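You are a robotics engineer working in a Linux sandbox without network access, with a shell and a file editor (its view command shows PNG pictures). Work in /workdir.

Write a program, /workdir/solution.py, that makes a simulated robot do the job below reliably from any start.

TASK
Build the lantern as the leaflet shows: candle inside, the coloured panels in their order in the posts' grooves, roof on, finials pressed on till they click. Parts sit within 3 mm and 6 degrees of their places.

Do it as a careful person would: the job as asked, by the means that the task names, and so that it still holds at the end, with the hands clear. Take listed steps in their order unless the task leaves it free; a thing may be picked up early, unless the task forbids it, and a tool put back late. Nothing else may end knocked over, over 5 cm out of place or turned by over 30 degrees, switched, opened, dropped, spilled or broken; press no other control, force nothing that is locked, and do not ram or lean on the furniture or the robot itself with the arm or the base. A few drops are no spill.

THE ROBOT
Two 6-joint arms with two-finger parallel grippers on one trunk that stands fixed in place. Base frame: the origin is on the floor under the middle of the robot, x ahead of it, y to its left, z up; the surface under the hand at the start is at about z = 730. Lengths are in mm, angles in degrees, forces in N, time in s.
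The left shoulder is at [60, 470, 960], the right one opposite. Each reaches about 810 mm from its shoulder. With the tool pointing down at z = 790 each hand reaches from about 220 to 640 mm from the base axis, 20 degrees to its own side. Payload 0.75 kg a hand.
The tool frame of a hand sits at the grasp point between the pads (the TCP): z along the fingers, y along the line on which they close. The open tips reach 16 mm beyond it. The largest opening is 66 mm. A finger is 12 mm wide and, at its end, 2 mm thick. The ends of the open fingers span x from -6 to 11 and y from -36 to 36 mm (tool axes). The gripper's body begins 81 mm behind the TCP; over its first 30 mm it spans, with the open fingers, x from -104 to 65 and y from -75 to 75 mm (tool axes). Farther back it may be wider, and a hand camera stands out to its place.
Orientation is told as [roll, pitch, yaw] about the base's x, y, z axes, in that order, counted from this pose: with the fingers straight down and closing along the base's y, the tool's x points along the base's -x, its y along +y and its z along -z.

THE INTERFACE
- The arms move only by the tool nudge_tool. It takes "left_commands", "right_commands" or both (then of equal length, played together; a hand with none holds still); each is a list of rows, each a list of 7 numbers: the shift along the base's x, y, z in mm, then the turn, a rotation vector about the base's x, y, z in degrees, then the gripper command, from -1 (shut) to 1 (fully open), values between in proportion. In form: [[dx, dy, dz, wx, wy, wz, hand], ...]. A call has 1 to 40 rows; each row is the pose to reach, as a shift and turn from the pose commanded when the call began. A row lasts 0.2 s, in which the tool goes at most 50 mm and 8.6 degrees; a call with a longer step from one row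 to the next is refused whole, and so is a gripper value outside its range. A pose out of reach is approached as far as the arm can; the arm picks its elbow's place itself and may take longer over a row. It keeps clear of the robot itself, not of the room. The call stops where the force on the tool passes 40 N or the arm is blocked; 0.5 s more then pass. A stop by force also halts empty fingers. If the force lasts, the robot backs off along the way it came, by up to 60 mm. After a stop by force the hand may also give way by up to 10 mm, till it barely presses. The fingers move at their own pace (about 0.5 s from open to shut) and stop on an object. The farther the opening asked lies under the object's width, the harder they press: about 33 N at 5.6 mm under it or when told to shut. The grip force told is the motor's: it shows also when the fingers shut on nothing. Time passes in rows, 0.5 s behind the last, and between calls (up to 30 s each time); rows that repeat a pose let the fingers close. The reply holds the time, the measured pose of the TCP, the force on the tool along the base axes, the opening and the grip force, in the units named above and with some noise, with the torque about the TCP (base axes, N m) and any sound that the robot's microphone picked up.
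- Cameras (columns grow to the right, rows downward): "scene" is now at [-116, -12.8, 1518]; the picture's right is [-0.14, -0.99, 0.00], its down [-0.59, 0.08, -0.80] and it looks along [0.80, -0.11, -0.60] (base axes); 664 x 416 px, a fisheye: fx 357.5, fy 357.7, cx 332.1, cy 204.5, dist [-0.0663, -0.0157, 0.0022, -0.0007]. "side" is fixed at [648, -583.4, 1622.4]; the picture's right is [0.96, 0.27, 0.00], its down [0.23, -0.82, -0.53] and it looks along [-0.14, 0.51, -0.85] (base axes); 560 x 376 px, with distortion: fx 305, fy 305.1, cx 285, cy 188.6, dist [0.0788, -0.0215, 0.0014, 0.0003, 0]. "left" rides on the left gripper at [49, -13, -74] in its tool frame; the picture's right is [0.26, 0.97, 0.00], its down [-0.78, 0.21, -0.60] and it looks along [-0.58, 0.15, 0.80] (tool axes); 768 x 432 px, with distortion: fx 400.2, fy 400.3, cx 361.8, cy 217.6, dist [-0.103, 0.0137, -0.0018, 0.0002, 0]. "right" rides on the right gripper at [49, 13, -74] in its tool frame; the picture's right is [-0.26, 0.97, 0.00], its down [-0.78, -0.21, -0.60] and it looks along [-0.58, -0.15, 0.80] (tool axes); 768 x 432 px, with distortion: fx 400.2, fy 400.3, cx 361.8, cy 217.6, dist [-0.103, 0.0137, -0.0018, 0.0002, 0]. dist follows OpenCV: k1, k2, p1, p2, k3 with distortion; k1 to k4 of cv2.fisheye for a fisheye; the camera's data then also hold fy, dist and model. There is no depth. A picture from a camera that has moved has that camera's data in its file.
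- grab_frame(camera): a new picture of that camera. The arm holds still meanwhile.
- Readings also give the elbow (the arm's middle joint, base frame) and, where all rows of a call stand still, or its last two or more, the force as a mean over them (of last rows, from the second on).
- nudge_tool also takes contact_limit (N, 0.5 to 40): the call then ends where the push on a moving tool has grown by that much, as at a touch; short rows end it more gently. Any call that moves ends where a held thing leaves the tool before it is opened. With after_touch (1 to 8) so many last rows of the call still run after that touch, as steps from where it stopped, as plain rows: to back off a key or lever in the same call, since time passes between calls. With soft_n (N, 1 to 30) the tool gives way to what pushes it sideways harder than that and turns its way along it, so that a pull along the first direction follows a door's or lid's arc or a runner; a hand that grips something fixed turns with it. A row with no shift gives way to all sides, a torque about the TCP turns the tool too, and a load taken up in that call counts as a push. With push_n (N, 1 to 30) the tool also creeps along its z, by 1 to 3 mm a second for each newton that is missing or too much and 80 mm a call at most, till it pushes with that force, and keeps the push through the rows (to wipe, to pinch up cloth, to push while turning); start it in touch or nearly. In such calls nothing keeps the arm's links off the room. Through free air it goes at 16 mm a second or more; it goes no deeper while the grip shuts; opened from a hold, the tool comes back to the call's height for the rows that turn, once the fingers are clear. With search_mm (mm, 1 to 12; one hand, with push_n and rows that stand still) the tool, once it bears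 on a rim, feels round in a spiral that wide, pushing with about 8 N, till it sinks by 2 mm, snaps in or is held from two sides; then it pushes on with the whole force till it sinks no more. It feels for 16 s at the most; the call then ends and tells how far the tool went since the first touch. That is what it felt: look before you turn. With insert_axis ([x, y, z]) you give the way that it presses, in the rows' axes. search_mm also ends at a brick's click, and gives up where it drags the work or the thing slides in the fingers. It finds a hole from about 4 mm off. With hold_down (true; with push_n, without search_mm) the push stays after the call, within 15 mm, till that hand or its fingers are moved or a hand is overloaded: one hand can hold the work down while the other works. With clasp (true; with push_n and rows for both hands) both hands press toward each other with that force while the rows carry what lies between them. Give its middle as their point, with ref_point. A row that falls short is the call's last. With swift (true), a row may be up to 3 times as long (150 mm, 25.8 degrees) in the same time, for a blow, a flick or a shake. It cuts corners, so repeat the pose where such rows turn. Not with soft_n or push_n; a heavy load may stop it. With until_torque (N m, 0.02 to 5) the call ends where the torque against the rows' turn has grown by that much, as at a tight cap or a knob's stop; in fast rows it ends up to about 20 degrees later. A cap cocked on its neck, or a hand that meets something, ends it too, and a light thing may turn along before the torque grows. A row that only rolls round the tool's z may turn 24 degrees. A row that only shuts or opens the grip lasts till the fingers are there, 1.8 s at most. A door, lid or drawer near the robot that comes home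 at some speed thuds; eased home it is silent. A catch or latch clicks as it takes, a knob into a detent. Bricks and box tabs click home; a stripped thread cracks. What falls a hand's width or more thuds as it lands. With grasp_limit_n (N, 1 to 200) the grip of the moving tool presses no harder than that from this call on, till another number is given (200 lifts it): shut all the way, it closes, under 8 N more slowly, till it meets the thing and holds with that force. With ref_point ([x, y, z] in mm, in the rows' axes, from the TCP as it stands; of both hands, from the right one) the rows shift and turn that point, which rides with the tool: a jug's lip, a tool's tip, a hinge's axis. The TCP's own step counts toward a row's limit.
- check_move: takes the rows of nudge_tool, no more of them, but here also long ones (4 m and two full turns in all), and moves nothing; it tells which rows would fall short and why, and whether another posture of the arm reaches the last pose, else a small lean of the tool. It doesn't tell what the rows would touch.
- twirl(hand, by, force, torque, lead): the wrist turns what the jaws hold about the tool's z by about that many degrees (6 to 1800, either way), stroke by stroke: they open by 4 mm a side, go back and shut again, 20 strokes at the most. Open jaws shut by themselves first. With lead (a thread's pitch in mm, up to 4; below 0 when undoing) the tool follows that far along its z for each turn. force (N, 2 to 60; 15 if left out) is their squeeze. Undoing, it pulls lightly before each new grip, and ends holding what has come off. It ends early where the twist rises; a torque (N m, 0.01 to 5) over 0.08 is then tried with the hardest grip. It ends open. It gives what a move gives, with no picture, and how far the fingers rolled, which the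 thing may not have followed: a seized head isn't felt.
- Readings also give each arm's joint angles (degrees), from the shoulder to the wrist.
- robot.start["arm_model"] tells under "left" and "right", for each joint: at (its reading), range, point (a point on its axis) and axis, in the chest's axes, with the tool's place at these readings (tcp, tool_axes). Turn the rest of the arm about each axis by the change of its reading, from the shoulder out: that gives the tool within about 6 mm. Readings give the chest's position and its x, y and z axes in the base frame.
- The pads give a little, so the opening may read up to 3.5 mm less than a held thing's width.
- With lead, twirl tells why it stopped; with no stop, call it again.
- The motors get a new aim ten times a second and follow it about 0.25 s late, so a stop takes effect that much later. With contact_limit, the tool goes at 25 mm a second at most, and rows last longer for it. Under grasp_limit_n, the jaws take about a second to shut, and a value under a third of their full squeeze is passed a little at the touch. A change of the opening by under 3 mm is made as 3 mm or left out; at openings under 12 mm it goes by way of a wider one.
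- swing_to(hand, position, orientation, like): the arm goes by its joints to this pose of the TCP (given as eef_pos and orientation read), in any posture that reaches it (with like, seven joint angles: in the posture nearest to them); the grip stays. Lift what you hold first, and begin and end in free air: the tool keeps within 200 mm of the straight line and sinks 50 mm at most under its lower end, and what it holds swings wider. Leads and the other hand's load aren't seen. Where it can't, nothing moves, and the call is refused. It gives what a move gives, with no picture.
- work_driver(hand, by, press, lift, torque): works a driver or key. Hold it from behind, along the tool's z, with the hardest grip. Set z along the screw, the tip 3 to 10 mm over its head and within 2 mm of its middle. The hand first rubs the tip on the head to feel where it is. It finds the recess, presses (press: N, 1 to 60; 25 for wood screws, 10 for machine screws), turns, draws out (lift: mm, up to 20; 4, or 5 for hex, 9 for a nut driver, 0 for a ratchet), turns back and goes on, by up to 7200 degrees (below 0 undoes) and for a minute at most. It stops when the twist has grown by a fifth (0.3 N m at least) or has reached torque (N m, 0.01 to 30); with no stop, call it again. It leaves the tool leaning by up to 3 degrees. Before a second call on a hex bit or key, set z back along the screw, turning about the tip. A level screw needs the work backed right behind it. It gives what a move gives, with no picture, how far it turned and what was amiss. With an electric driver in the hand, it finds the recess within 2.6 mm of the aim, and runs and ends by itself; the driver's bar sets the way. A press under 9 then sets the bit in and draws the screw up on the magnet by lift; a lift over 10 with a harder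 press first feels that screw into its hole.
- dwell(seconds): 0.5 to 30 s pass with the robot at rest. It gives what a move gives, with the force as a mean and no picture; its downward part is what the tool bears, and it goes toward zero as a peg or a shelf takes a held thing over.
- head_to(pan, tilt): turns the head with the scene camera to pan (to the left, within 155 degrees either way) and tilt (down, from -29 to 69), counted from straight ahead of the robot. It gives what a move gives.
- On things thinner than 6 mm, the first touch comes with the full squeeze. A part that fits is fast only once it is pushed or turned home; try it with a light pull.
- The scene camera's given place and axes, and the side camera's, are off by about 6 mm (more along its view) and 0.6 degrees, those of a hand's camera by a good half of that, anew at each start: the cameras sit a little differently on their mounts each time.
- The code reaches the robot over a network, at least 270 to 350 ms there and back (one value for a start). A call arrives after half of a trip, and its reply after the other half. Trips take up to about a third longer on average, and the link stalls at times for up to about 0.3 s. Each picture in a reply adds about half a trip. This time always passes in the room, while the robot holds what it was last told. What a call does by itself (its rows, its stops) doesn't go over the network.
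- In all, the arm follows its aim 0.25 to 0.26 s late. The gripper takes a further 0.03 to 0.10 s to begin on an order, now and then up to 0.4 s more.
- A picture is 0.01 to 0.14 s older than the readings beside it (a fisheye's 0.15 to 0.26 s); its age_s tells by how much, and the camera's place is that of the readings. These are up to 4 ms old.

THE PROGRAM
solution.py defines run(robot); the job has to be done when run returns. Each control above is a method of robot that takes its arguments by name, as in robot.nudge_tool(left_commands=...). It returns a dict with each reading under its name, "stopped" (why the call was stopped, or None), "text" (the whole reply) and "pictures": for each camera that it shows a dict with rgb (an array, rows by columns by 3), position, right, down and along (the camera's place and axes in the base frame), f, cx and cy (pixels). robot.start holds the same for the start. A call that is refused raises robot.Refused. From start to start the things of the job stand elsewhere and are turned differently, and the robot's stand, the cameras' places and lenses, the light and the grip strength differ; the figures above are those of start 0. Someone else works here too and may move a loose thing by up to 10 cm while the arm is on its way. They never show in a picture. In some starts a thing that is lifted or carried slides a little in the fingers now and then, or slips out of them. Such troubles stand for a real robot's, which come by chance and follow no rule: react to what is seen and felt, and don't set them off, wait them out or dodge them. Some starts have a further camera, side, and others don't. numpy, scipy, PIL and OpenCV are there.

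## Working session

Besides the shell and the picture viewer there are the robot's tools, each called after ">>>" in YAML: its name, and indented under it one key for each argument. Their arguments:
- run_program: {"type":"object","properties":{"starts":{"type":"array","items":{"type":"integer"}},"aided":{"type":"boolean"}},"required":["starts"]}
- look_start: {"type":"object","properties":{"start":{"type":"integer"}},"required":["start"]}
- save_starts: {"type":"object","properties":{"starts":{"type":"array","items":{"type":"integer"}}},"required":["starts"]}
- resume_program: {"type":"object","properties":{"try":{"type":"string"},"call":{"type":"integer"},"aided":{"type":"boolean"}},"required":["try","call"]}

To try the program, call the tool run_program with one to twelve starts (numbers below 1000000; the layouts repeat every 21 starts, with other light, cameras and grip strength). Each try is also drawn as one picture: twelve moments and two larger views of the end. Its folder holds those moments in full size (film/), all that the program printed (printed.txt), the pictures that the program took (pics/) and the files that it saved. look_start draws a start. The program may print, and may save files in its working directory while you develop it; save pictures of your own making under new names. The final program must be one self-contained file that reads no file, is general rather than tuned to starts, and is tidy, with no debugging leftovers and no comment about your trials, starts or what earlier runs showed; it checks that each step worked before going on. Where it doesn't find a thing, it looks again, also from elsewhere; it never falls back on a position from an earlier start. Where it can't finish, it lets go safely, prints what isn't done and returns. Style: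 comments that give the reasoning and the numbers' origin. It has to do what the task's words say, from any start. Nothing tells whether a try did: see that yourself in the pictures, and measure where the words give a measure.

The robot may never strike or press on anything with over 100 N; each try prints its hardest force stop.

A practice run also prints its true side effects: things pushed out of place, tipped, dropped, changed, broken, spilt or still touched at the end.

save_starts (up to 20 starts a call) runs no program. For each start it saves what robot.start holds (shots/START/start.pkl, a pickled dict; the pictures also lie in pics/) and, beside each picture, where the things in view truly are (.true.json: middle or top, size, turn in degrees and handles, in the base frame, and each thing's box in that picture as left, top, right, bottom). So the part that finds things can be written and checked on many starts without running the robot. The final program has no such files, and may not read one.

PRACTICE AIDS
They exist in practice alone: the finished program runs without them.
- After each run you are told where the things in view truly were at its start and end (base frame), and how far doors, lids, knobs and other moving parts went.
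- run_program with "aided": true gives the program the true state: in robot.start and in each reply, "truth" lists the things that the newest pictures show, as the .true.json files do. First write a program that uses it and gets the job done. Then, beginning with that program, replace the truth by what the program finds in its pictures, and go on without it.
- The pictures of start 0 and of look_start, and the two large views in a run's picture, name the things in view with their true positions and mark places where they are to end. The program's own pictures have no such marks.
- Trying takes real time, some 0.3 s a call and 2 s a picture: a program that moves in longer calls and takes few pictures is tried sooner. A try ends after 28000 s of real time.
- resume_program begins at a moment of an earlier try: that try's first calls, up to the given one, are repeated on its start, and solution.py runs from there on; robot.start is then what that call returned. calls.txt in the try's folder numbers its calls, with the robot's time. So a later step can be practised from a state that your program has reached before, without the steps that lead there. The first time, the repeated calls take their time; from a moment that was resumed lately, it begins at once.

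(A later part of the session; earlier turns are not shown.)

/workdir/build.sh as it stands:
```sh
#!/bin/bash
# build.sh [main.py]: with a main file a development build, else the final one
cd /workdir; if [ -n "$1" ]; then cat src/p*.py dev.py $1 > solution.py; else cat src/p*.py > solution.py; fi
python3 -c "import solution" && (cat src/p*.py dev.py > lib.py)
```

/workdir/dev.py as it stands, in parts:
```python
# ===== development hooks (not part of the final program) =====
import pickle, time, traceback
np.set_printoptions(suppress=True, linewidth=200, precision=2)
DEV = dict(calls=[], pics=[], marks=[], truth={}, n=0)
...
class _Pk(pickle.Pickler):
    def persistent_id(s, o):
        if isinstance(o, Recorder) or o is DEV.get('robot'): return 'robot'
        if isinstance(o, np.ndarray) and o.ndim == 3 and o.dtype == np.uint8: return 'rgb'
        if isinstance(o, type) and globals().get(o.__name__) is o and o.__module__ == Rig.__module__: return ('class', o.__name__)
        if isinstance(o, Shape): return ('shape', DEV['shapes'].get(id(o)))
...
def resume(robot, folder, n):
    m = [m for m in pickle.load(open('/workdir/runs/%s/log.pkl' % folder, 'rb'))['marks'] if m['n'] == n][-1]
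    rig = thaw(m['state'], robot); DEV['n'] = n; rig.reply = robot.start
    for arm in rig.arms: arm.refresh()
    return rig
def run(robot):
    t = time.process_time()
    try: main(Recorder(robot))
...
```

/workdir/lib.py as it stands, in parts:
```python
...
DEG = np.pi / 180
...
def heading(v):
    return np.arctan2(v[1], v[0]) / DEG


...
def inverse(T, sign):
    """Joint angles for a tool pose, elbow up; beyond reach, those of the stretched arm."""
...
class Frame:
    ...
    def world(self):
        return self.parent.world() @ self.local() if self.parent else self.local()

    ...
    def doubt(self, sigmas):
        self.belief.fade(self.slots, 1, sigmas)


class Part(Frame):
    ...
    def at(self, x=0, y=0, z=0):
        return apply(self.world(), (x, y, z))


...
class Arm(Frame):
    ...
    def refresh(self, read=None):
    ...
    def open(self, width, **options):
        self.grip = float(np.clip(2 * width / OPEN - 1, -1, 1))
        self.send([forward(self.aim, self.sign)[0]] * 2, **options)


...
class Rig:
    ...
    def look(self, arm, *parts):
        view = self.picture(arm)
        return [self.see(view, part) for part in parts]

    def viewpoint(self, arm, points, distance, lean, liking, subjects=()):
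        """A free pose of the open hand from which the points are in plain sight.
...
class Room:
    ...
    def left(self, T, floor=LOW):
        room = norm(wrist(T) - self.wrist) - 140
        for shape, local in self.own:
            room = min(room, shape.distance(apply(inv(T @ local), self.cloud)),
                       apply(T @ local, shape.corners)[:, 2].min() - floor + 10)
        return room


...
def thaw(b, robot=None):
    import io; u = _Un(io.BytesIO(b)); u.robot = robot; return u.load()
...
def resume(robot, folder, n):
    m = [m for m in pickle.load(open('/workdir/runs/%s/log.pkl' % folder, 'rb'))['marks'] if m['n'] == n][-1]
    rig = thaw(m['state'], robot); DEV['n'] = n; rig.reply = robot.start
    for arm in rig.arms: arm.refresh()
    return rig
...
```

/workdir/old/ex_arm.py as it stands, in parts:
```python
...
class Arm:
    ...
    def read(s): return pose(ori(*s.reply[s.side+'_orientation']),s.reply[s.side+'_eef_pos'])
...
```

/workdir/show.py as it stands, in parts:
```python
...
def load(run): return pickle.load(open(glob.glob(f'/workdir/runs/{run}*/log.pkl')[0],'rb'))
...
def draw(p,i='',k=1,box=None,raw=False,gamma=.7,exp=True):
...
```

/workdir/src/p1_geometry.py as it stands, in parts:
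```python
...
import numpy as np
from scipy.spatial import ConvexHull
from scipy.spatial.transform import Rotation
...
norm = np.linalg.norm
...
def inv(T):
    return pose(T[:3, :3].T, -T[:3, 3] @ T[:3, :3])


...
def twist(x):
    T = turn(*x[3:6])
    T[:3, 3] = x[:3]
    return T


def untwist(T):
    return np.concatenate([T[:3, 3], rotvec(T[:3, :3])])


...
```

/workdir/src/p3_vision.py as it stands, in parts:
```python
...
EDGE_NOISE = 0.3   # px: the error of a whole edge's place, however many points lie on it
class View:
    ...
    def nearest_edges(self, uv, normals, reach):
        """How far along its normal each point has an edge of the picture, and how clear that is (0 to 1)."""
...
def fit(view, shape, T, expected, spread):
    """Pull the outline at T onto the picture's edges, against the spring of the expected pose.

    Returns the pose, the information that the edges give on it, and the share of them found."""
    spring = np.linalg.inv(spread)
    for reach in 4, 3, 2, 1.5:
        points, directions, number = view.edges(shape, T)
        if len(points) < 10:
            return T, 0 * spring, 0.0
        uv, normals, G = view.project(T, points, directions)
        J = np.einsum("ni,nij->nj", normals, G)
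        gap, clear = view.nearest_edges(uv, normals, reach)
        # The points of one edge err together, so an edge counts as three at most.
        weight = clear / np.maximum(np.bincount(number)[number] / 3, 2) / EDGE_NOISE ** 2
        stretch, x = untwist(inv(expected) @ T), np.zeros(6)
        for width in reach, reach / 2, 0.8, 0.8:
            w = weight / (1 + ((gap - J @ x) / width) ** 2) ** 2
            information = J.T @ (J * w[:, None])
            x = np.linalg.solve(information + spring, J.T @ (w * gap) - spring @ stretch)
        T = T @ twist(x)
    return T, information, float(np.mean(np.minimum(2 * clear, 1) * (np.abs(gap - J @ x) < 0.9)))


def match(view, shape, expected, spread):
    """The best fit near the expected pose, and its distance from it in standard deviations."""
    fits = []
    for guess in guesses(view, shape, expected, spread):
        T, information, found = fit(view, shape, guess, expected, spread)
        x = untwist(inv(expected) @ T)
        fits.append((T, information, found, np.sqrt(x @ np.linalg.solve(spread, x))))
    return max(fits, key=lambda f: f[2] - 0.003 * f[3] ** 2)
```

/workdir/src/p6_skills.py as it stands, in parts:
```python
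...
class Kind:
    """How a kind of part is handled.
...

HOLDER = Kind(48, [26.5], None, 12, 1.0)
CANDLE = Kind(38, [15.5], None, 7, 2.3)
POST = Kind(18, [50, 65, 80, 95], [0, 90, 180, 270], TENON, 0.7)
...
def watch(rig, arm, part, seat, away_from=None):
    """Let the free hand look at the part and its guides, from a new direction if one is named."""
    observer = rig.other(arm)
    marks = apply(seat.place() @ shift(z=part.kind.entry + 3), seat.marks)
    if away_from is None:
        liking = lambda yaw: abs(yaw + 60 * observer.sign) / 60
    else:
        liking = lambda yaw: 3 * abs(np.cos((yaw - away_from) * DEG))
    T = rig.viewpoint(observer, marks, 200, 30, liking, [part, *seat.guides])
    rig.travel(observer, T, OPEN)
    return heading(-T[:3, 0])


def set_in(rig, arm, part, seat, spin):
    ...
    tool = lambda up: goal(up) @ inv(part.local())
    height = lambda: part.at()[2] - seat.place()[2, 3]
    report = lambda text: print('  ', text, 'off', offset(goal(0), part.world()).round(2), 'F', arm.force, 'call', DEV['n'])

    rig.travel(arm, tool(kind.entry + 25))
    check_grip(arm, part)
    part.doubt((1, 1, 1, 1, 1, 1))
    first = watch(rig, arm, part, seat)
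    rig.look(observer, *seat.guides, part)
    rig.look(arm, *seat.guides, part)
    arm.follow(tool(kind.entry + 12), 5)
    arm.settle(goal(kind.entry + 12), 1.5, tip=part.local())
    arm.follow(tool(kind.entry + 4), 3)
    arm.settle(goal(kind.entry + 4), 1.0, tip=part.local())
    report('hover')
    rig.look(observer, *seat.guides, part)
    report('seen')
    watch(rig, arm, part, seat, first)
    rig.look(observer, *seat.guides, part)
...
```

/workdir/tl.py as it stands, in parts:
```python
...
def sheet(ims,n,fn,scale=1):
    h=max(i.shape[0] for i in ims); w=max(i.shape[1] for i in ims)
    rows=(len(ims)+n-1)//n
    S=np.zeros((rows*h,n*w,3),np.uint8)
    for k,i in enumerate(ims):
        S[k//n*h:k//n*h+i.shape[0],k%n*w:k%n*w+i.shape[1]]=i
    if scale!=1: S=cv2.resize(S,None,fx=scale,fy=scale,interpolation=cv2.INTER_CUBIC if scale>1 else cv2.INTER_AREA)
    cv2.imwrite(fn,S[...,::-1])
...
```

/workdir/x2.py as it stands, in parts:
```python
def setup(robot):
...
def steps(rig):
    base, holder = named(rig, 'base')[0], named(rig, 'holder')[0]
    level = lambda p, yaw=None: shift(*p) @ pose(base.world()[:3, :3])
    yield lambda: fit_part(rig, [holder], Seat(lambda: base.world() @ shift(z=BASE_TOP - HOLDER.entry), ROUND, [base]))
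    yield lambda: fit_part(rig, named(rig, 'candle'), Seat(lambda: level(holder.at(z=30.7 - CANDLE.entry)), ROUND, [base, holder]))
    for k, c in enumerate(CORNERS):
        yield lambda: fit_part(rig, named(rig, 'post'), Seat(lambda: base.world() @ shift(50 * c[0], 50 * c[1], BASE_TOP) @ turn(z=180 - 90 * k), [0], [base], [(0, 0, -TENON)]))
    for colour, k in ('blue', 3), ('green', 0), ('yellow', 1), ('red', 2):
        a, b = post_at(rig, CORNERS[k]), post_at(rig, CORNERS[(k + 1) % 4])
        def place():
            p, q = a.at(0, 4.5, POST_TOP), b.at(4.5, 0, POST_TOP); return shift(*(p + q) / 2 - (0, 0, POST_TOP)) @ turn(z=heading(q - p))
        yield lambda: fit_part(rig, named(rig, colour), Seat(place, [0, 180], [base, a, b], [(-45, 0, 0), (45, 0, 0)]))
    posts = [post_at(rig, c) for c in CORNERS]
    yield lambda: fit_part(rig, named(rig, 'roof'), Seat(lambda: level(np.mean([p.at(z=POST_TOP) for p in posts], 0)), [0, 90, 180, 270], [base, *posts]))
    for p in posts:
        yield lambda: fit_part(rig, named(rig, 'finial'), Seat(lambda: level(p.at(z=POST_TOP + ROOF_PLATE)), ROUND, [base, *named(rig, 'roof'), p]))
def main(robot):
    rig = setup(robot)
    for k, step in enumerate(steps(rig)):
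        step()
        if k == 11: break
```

View /workdir/runs/013_start0/film.png

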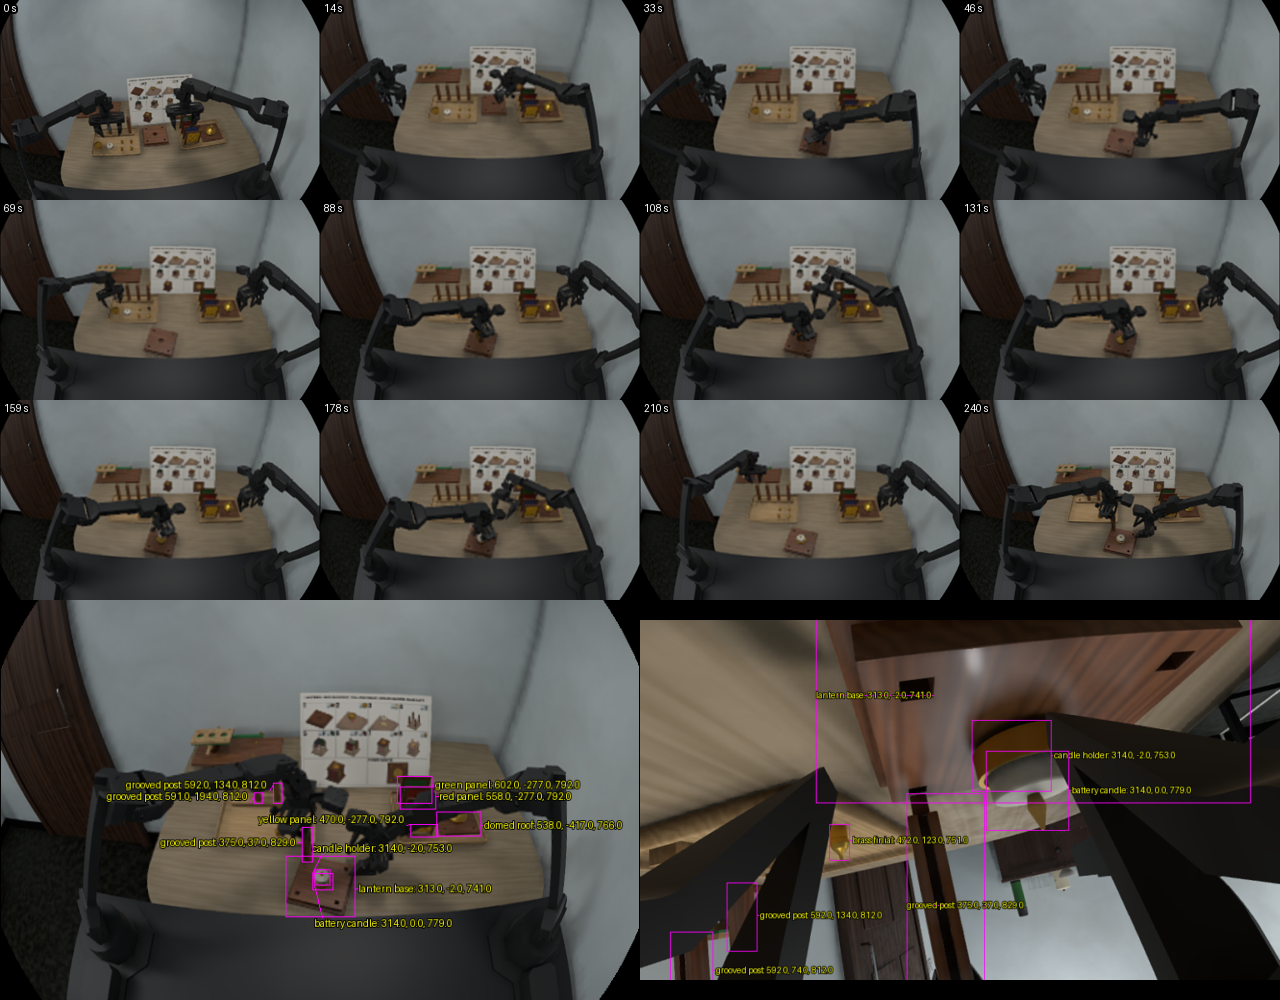

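```bash
cd /workdir && cat > q.py <<'E'
from lib import *
import show
L=show.load('013'); rig=thaw(L['pics'][28]['state'])
R=rig.right; print(R.world().round(2), R.q, rig.left.world().round(2))
base=rig.parts[0]; post=[p for p in rig.parts if p.name=='post0'][0]
first=heading(-R.world()[:3,0]); print(first)
T=rig.viewpoint(R, post.at(z=-13), 200,30,lambda yaw: 3*abs(np.cos((yaw-first)*DEG)),[post,base]); print(T.round(2), inverse(T,-1))
E
python3 q.py; python3 show.py 013 17 18 20 22 26 27 -n 2
```

```text
[[ -0.01  -1.    -0.04 346.96]
 [ -0.79  -0.02   0.62 -71.53]
 [ -0.62   0.04  -0.79 791.42]
 [  0.     0.     0.     1.  ]] [  43.26   32.66  107.58   65.74   31.42 -101.15] [[  0.26   0.96  -0.04 372.09]
 [  0.95  -0.26  -0.18  35.85]
 [ -0.18   0.01  -0.98 871.8 ]
 [  0.     0.     0.     1.  ]]
88.97718110035859
[[ -0.87   0.     0.5  214.41]
 [  0.     1.     0.    61.14]
 [ -0.5    0.    -0.87 866.03]
 [  0.     0.     0.     1.  ]] [ 84.15  43.6   65.25 -31.77  70.85  94.74]
```

View /workdir/v/a.png

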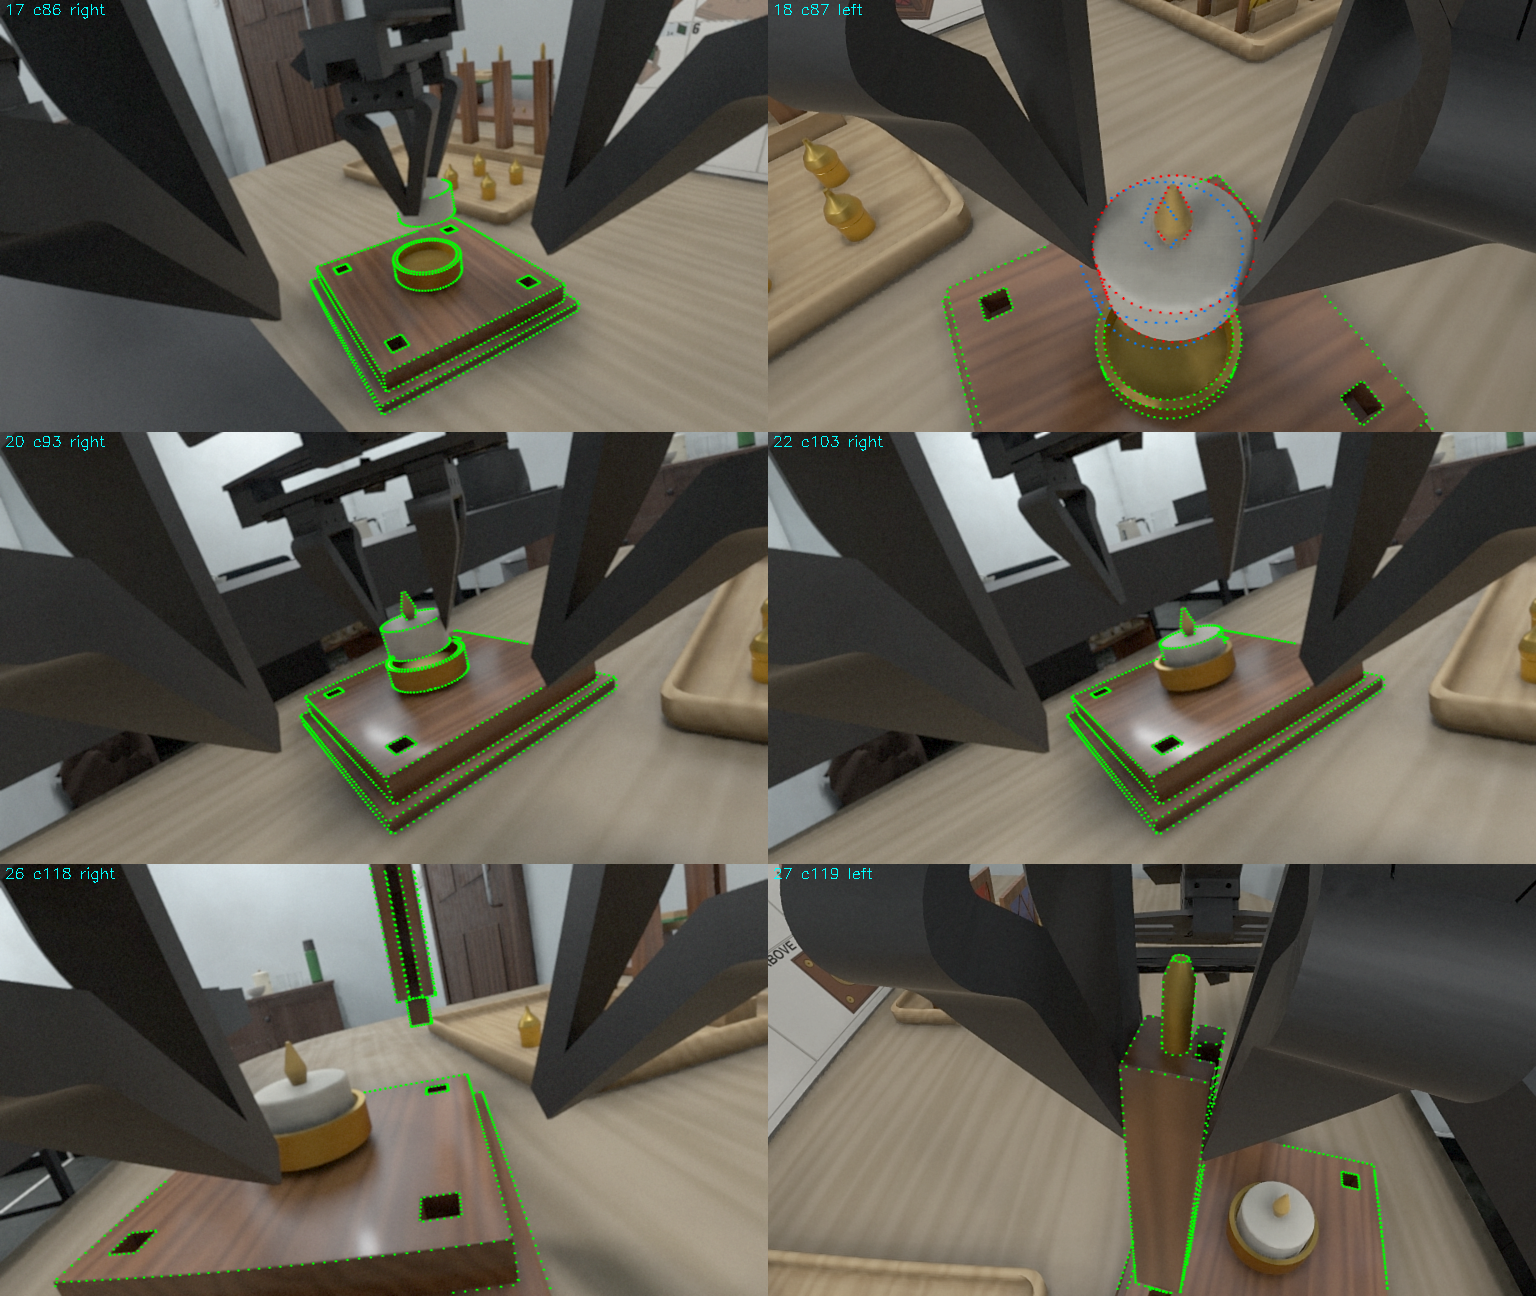

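```bash
cd /workdir && cat > q.py <<'E'
from show import *
P=load('013')['pics']
ims=[]
for i,b in ((15,None),(16,None),(17,(370,150,490,270)),(19,(370,180,490,300)),(20,(365,150,485,270)),(21,(365,150,485,270))):
    if b is None:
        d=[f for f in P[i]['fits'] if f['name']=='candle0'][0]; c=([767,431]-d['uv']).mean(0).astype(int); r=60 if i==15 else 100; b=(c[0]-r,c[1]-r,c[0]+r,c[1]+r)
    k=360/(b[2]-b[0])
    ims+= [draw(P[i],i,k,b,True),draw(P[i],i,k,b)]
sheet(ims,4,'v/a.png')
print([t for t in P[15]['truth'] if 'candle' in t['name']])
print([t for t in P[19]['truth'] if 'candle' in t['name']])
print([t for t in P[22]['truth'] if 'candle' in t['name']])
E
python3 q.py
```

```text
[{'name': 'candle holder', 'centre': [313.0, -3.0, 753.0], 'size': [48.0, 48.0, 31.0], 'yaw': -180.0, 'tilt': 0, 'foot_top_z': [738.0, 769.0]}, {'name': 'battery candle', 'centre': [498.0, 193.0, 754.0], 'size': [38.0, 38.0, 36.0], 'yaw': -90.0, 'tilt': 0, 'foot_top_z': [736.0, 772.0]}]
[{'name': 'candle holder', 'centre': [313.0, -3.0, 753.0], 'size': [48.0, 48.0, 31.0], 'yaw': -180.0, 'tilt': 0, 'foot_top_z': [738.0, 769.0]}, {'name': 'battery candle', 'centre': [312.0, -4.0, 791.0], 'size': [38.0, 38.0, 36.0], 'yaw': -14.0, 'tilt': 1, 'foot_top_z': [773.0, 810.0]}]
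[{'name': 'candle holder', 'centre': [314.0, -2.0, 753.0], 'size': [48.0, 48.0, 31.0], 'yaw': -176.0, 'tilt': 0, 'foot_top_z': [738.0, 769.0]}, {'name': 'battery candle', 'centre': [314.0, 0.0, 779.0], 'size': [38.0, 38.0, 36.0], 'yaw': -13.0, 'tilt': 0, 'foot_top_z': [761.0, 797.0]}]
```

View /workdir/v/a.png

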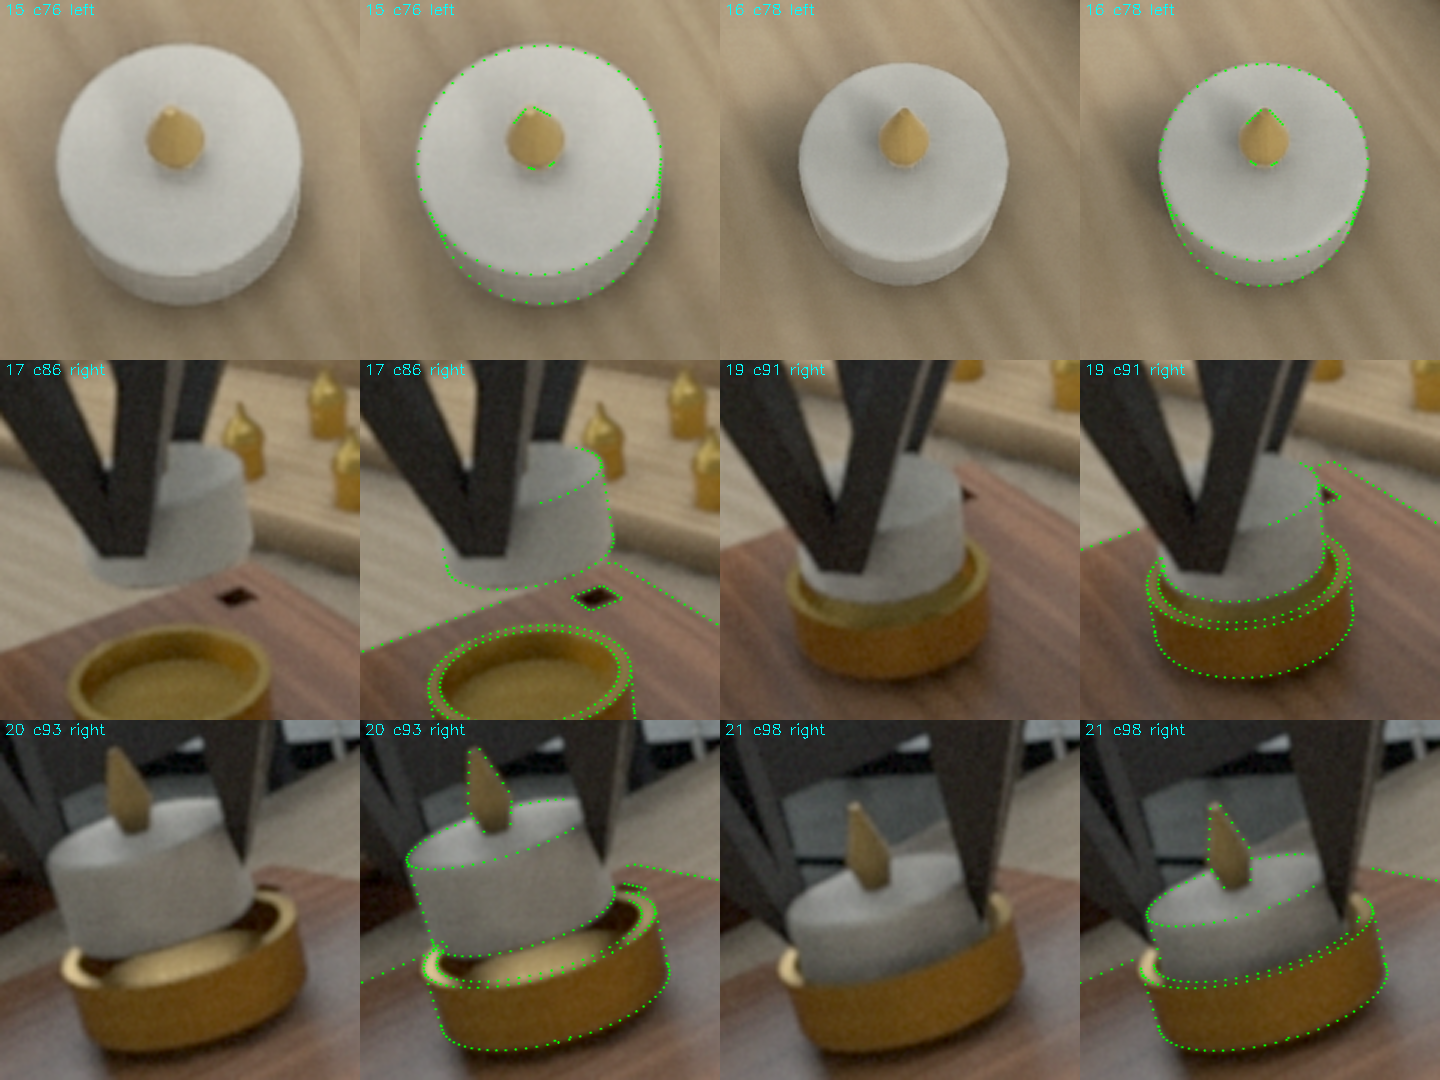

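```bash
cd /workdir && python3 - <<'E'
import re
s=open('src/p3_vision.py').read()
old=s[s.index("        J = np.einsum(\"ni,nij->nj\", normals, G)"):s.index("def match(")]
new='''        gap, clear = view.nearest_edges(uv, normals, reach)
        # A seventh unknown lets the whole outline swell, as bright things do. Without it, a small
        # part's size in the picture would seem to tell its distance far better than it does.
        outward = uv - uv.mean(0)
        J = np.c_[np.einsum("ni,nij->nj", normals, G), (normals * outward).sum(1) / (norm(outward, axis=1) + 1)]
        # The points of one edge err together, so an edge counts as three at most.
        weight = clear / np.maximum(np.bincount(number)[number] / 3, 2) / EDGE_NOISE ** 2
        stretch, x = np.r_[untwist(inv(expected) @ T), 0], np.zeros(7)
        for width in reach, reach / 2, 0.8, 0.8:
            w = weight / (1 + ((gap - J @ x) / width) ** 2) ** 2
            H = J.T @ (J * w[:, None])
            x = np.linalg.solve(H + spring, J.T @ (w * gap) - spring @ stretch)
        T = T @ twist(x)
    information = H[:6, :6] - np.outer(H[:6, 6], H[:6, 6]) / (H + spring)[6, 6]
    return T, information, float(np.mean(np.minimum(2 * clear, 1) * (np.abs(gap - J @ x) < 0.9)))


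'''
s=s.replace(old,new)
s=s.replace("    spring = np.linalg.inv(spread)\n","    spring = block_diag(np.linalg.inv(spread), EDGE_NOISE ** -2)\n").replace("return T, 0 * spring, 0.0","return T, 0 * spread, 0.0")
open('src/p3_vision.py','w').write(s)
s=open('src/p1_geometry.py').read()
s=s.replace("from scipy.spatial import ConvexHull","from scipy.linalg import block_diag\nfrom scipy.spatial import ConvexHull")
open('src/p1_geometry.py','w').write(s)
s=open('src/p6_skills.py').read()
s=s.replace("HOLDER = Kind(48, [26.5], None, 12, 1.0)","HOLDER = Kind(48, [26.5], None, 14.2, 1.0)").replace("CANDLE = Kind(38, [15.5], None, 7, 2.3)","CANDLE = Kind(38, [17], None, 7.4, 2.3)")
s=s.replace("""    if away_from is None:
        liking = lambda yaw: abs(yaw + 60 * observer.sign) / 60
    else:
        liking = lambda yaw: 3 * abs(np.cos((yaw - away_from) * DEG))
    T = rig.viewpoint(observer, marks, 200, 30, liking, [part, *seat.guides])""","""    own_side = lambda yaw: max(0, abs(yaw + 80 * observer.sign) - 50) / 5
    if away_from is None:
        liking = lambda yaw: abs(yaw + 60 * observer.sign) / 60 + own_side(yaw)
    else:
        liking = lambda yaw: 3 * abs(np.cos((yaw - away_from) * DEG)) + own_side(yaw)
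    T = rig.viewpoint(observer, marks, 230, 25, liking, [part, *seat.guides])""")
s=s.replace("""    rig.look(observer, *seat.guides, part)
    report('seen')
    watch(rig, arm, part, seat, first)""","""    part.doubt((.5, .5, .5, .5, .5, .5))
    rig.look(observer, *seat.guides, part)
    report('seen')
    rig.look(arm, *seat.guides, part)
    report('own')
    watch(rig, arm, part, seat, first)""")
open('src/p6_skills.py','w').write(s)
s=open('x2.py').read()
s=s[:s.index("def main(")]+'''FROM = ('013_start0', 106, 2); UPTO = 11
def main(robot):
    rig = resume(robot, *FROM[:2]) if FROM else setup(robot)
    for k, step in enumerate(steps(rig)):
        if FROM and k < FROM[2]: continue
        step()
        if k == UPTO: break
'''
s=s.replace("for p in posts:\n        yield","for p in posts:\n        yield")
open('x2.py','w').write(s)
E
./build.sh x2.py; ls runs/013_start0; head -c 600 runs/013_start0/calls.txt
```

```text
calls.txt
film
film.png
log.pkl
pics
printed.txt
solution.py
1 2.6 s nudge_tool
2 5.1 s nudge_tool
3 6.5 s head_to
4 6.8 s grab_frame
5 10.5 s nudge_tool
6 10.8 s grab_frame
7 13.8 s nudge_tool
8 14.1 s grab_frame
9 16.4 s nudge_tool
10 17.5 s nudge_tool
11 18.5 s nudge_tool
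12 20.3 s nudge_tool
13 21.3 s nudge_tool
14 22.9 s nudge_tool
15 25.0 s nudge_tool
16 27.2 s nudge_tool
17 29.2 s nudge_tool
18 31.4 s nudge_tool
19 33.4 s nudge_tool
20 35.5 s nudge_tool
21 37.5 s nudge_tool
22 39.7 s nudge_tool
23 41.5 s nudge_tool
24 41.8 s grab_frame
25 45.6 s nudge_tool
26 46.0 s grab_frame
27 49.8 s nudge_tool
28 53.3 s nudge_tool
29 53.6 s grab_frame
30 57.5
```

>>> resume_program:
  try: "013_start0"
  call: 106
  aided: true

```text
start 0: the program ran to its end; ended at 203 s after 0 calls; force stops 0; side effects: none; picture: runs/014_start0/film.png
truly, at the start (base frame, mm): lantern base middle [564.0, -75.0, 741.0], turned -90.0 degrees; candle holder middle [498.0, 263.0, 751.0], turned -90.0 degrees; battery candle middle [498.0, 193.0, 754.0], turned -90.0 degrees; grooved post middle [593.0, 253.0, 812.0], turned -90.0 degrees; red panel middle [558.0, -277.0, 792.0], turned -90.0 degrees; grooved post middle [593.0, 193.0, 812.0], turned 0.0 degrees; yellow panel middle [470.0, -277.0, 792.0], turned -90.0 degrees; grooved post middle [593.0, 133.0, 812.0], turned 0.0 degrees; green panel middle [602.0, -277.0, 792.0], turned -90.0 degrees; grooved post middle [593.0, 73.0, 812.0], turned -90.0 degrees; blue panel middle [514.0, -277.0, 792.0], turned -90.0 degrees; domed roof middle [538.0, -417.0, 766.0], turned -90.0 degrees; brass finial middle [473.0, 123.0, 751.0], turned -90.0 degrees; brass finial middle [473.0, 68.0, 751.0], turned -90.0 degrees; brass finial middle [525.0, 123.0, 751.0], turned -90.0 degrees; brass finial middle [525.0, 68.0, 751.0], turned -90.0 degrees
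truly, at the end (base frame, mm): lantern base middle [313.0, -2.0, 741.0], turned -104.0 degrees; candle holder middle [314.0, -2.0, 753.0], turned -176.0 degrees; battery candle middle [314.0, 0.0, 779.0], turned -13.0 degrees; grooved post middle [593.0, 253.0, 812.0], turned -90.0 degrees; red panel middle [558.0, -277.0, 792.0], turned -90.0 degrees; grooved post middle [593.0, 193.0, 812.0], turned 0.0 degrees; yellow panel middle [470.0, -277.0, 792.0], turned -90.0 degrees; grooved post middle [593.0, 133.0, 812.0], turned 0.0 degrees; green panel middle [602.0, -277.0, 792.0], turned -90.0 degrees; grooved post middle [593.0, 73.0, 812.0], turned -90.0 degrees; blue panel middle [514.0, -277.0, 792.0], turned -90.0 degrees; domed roof middle [538.0, -417.0, 766.0], turned -90.0 degrees; brass finial middle [473.0, 123.0, 751.0], turned -90.0 degrees; brass finial middle [473.0, 68.0, 751.0], turned -90.0 degrees; brass finial middle [525.0, 123.0, 751.0], turned -90.0 degrees; brass finial middle [525.0, 68.0, 751.0], turned -90.0 degrees
Traceback (most recent call last):
  File "solution.py", line 1133, in run
    try: main(Recorder(robot))
         ~~~~^^^^^^^^^^^^^^^^^
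  File "solution.py", line 1208, in main
    rig = resume(robot, *FROM[:2]) if FROM else setup(robot)
          ~~~~~~^^^^^^^^^^^^^^^^^^
  File "solution.py", line 1128, in resume
    rig = thaw(m['state'], robot); DEV['n'] = n; rig.reply = robot.start
  File "solution.py", line 1102, in thaw
    import io; u = _Un(io.BytesIO(b)); u.robot = robot; return u.load()
                                                               ~~~~~~^^
ValueError: non-tuple names in Numpy dtype unpickling
cpu 0 s, 0 pictures
```

```bash
cd /workdir && python3 - <<'E'
s=open('dev.py').read()
s=s.replace("rig = thaw(m['state'], robot); DEV['n'] = n;","rig = thaw(m['state']); rig.robot = robot; DEV['n'] = n;")
s=s.replace("if isinstance(o, Recorder) or o is DEV.get('robot'): return 'robot'","if isinstance(o, Recorder): return 'robot'")
s=s.replace("    for arm in rig.arms: arm.refresh()\n    return rig","    for arm in rig.arms: arm.refresh()\n    for p in rig.parts:\n        if p.kind: p.kind = globals()[KINDS[re.sub(r'\\d', '', p.name)]]\n    return rig")
s=s.replace("import pickle, time, traceback","import pickle, time, traceback, re\nKINDS = dict(holder='HOLDER', candle='CANDLE', post='POST', roof='ROOF', finial='FINIAL', red='PANEL', green='PANEL', blue='PANEL', yellow='PANEL')")
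open('dev.py','w').write(s)
E
./build.sh x2.py
```

```text
(no output)
```

>>> resume_program:
  try: "013_start0"
  call: 106
  aided: true

```text
start 0: the program ran to its end; ended at 441 s after 127 calls; force stops 0; side effects: none; picture: runs/015_start0/film.png
truly, at the start (base frame, mm): lantern base middle [564.0, -75.0, 741.0], turned -90.0 degrees; candle holder middle [498.0, 263.0, 751.0], turned -90.0 degrees; battery candle middle [498.0, 193.0, 754.0], turned -90.0 degrees; grooved post middle [593.0, 253.0, 812.0], turned -90.0 degrees; red panel middle [558.0, -277.0, 792.0], turned -90.0 degrees; grooved post middle [593.0, 193.0, 812.0], turned 0.0 degrees; yellow panel middle [470.0, -277.0, 792.0], turned -90.0 degrees; grooved post middle [593.0, 133.0, 812.0], turned 0.0 degrees; green panel middle [602.0, -277.0, 792.0], turned -90.0 degrees; grooved post middle [593.0, 73.0, 812.0], turned -90.0 degrees; blue panel middle [514.0, -277.0, 792.0], turned -90.0 degrees; domed roof middle [538.0, -417.0, 766.0], turned -90.0 degrees; brass finial middle [473.0, 123.0, 751.0], turned -90.0 degrees; brass finial middle [473.0, 68.0, 751.0], turned -90.0 degrees; brass finial middle [525.0, 123.0, 751.0], turned -90.0 degrees; brass finial middle [525.0, 68.0, 751.0], turned -90.0 degrees
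truly, at the end (base frame, mm): lantern base middle [313.0, -1.0, 741.0], turned -104.0 degrees; candle holder middle [313.0, -1.0, 753.0], turned -176.0 degrees; battery candle middle [314.0, 0.0, 779.0], turned -13.0 degrees; grooved post middle [374.0, 35.0, 813.0], turned 167.0 degrees; red panel middle [558.0, -277.0, 792.0], turned -90.0 degrees; grooved post middle [349.0, -62.0, 813.0], turned 75.0 degrees; yellow panel middle [470.0, -277.0, 792.0], turned -90.0 degrees; grooved post middle [252.0, -38.0, 812.0], turned -15.0 degrees; green panel middle [602.0, -277.0, 792.0], turned -90.0 degrees; grooved post middle [591.0, 74.0, 812.0], turned -89.0 degrees; blue panel middle [514.0, -277.0, 792.0], turned -90.0 degrees; domed roof middle [538.0, -417.0, 766.0], turned -90.0 degrees; brass finial middle [471.0, 123.0, 751.0], turned -89.0 degrees; brass finial middle [471.0, 68.0, 751.0], turned -89.0 degrees; brass finial middle [523.0, 124.0, 751.0], turned -89.0 degrees; brass finial middle [523.0, 69.0, 751.0], turned -89.0 degrees
n off [-0.06 -1.17 17.36  0.26 -0.19  0.02] F [0.1 4.8 1.5] call 218
== call 218 t 420: above post2
   aim off [ 0.55 -0.97 16.76  0.26 -0.19  0.13] F [ 0.3 -3.2  2. ] call 219
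   aim off [-0.15  0.64 14.33  0.38 -0.13  0.17] F [ 0.5 -2.8  1.3] call 220
   aim off [-0.25  0.64 14.23  0.38 -0.13  0.17] F [-0.7  6.  -0.7] call 221
   aim off [ 0.11  1.08 14.82  0.63 -0.22 -0.1 ] F [-1.9  6.9 -0.7] call 222
   aim off [ 0.72 -0.73 16.42  0.34 -0.22 -0.03] F [-1.8  9.  -0.2] call 223
   aim off [ 0.26 -1.28 16.62  0.25 -0.19  0.03] F [0.7 1.4 0.3] call 224
   push off [-0.27 -1.33  8.57  0.29 -0.1   0.04] F [ 0.8 -1.1  2.8] call 225
   seat off [ 1.35 -2.84  1.43 -0.05 -0.52 -0.11] F [-0.7 -1.  12.5] call 226
   pic 27 base0: False found 0.01 surprise 0.8 n 509 move [-1.1  0.5 -0.9 -0.   0.1  0.1] [] 0.3s
   pic 27 post2: False found 0.17 surprise 0.2 n 137 move [-0.1  0.2 -0.  -0.   0.   0. ] [] 0.1s
   seen off [ 1.35 -2.84  1.43 -0.05 -0.52 -0.11] F [-0.7 -1.  12.5] call 227
== call 227 t 432: seated post2
   pic 28 base0: False found 0.01 surprise 0.1 n 497 move [ 0.1  0.   0.2  0.  -0.  -0. ] [] 0.2s
   pic 28 post2: False found 0.44 surprise 1.4 n 203 move [-0.5  1.6 -0.4 -0.6  0.9  0.4] [] 0.1s
   pic 29 base0: True found 0.97 surprise 0.9 n 189 move [ 0.1 -0.3 -0.2 -0.  -0.1  0. ] [] 0.2s
   pic 29 post2: True found 0.94 surprise 2.3 n 173 move [-1.   1.9 -1.1 -0.1  0.5 -0.3] [] 0.1s
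  RESULT post2 [ 0.93 -0.87  0.32  0.   -0.32 -0.59] [-48.9 -50.6  22.3   0.1  -0.3  -0.6]
Traceback (most recent call last):
  File "solution.py", line 1136, in run
    try: main(Recorder(robot))
         ~~~~^^^^^^^^^^^^^^^^^
  File "solution.py", line 1214, in main
    step()
    ~~~~^^
  File "solution.py", line 1199, in <lambda>
    yield lambda: fit_part(rig, named(rig, 'post'), Seat(lambda: base.world() @ shift(50 * c[0], 50 * c[1], BASE_TOP) @ turn(z=180 - 90 * k), [0], [base], [(0, 0, -TENON)]))
                  ~~~~~~~~^^^^^^^^^^^^^^^^^^^^^^^^^^^^^^^^^^^^^^^^^^^^^^^^^^^^^^^^^^^^^^^^^^^^^^^^^^^^^^^^^^^^^^^^^^^^^^^^^^^^^^^^^^^^^^^^^^^^^^^^^^^^^^^^^^^^^^^^^^^^^^^^^^^
  File "solution.py", line 1191, in fit_part
    rig.rest(rig.other(arm)); rig.rest(arm)
    ~~~~~~~~^^^^^^^^^^^^^^^^
  File "solution.py", line 839, in rest
    self.travel(arm, rest_pose(arm))
    ~~~~~~~~~~~^^^^^^^^^^^^^^^^^^^^^
  File "solution.py", line 833, in travel
    raise Trouble(f"the {arm.side} hand has no free way")
<run_path>.Trouble: the right hand has no free way
cpu 16 s, 30 pictures
```

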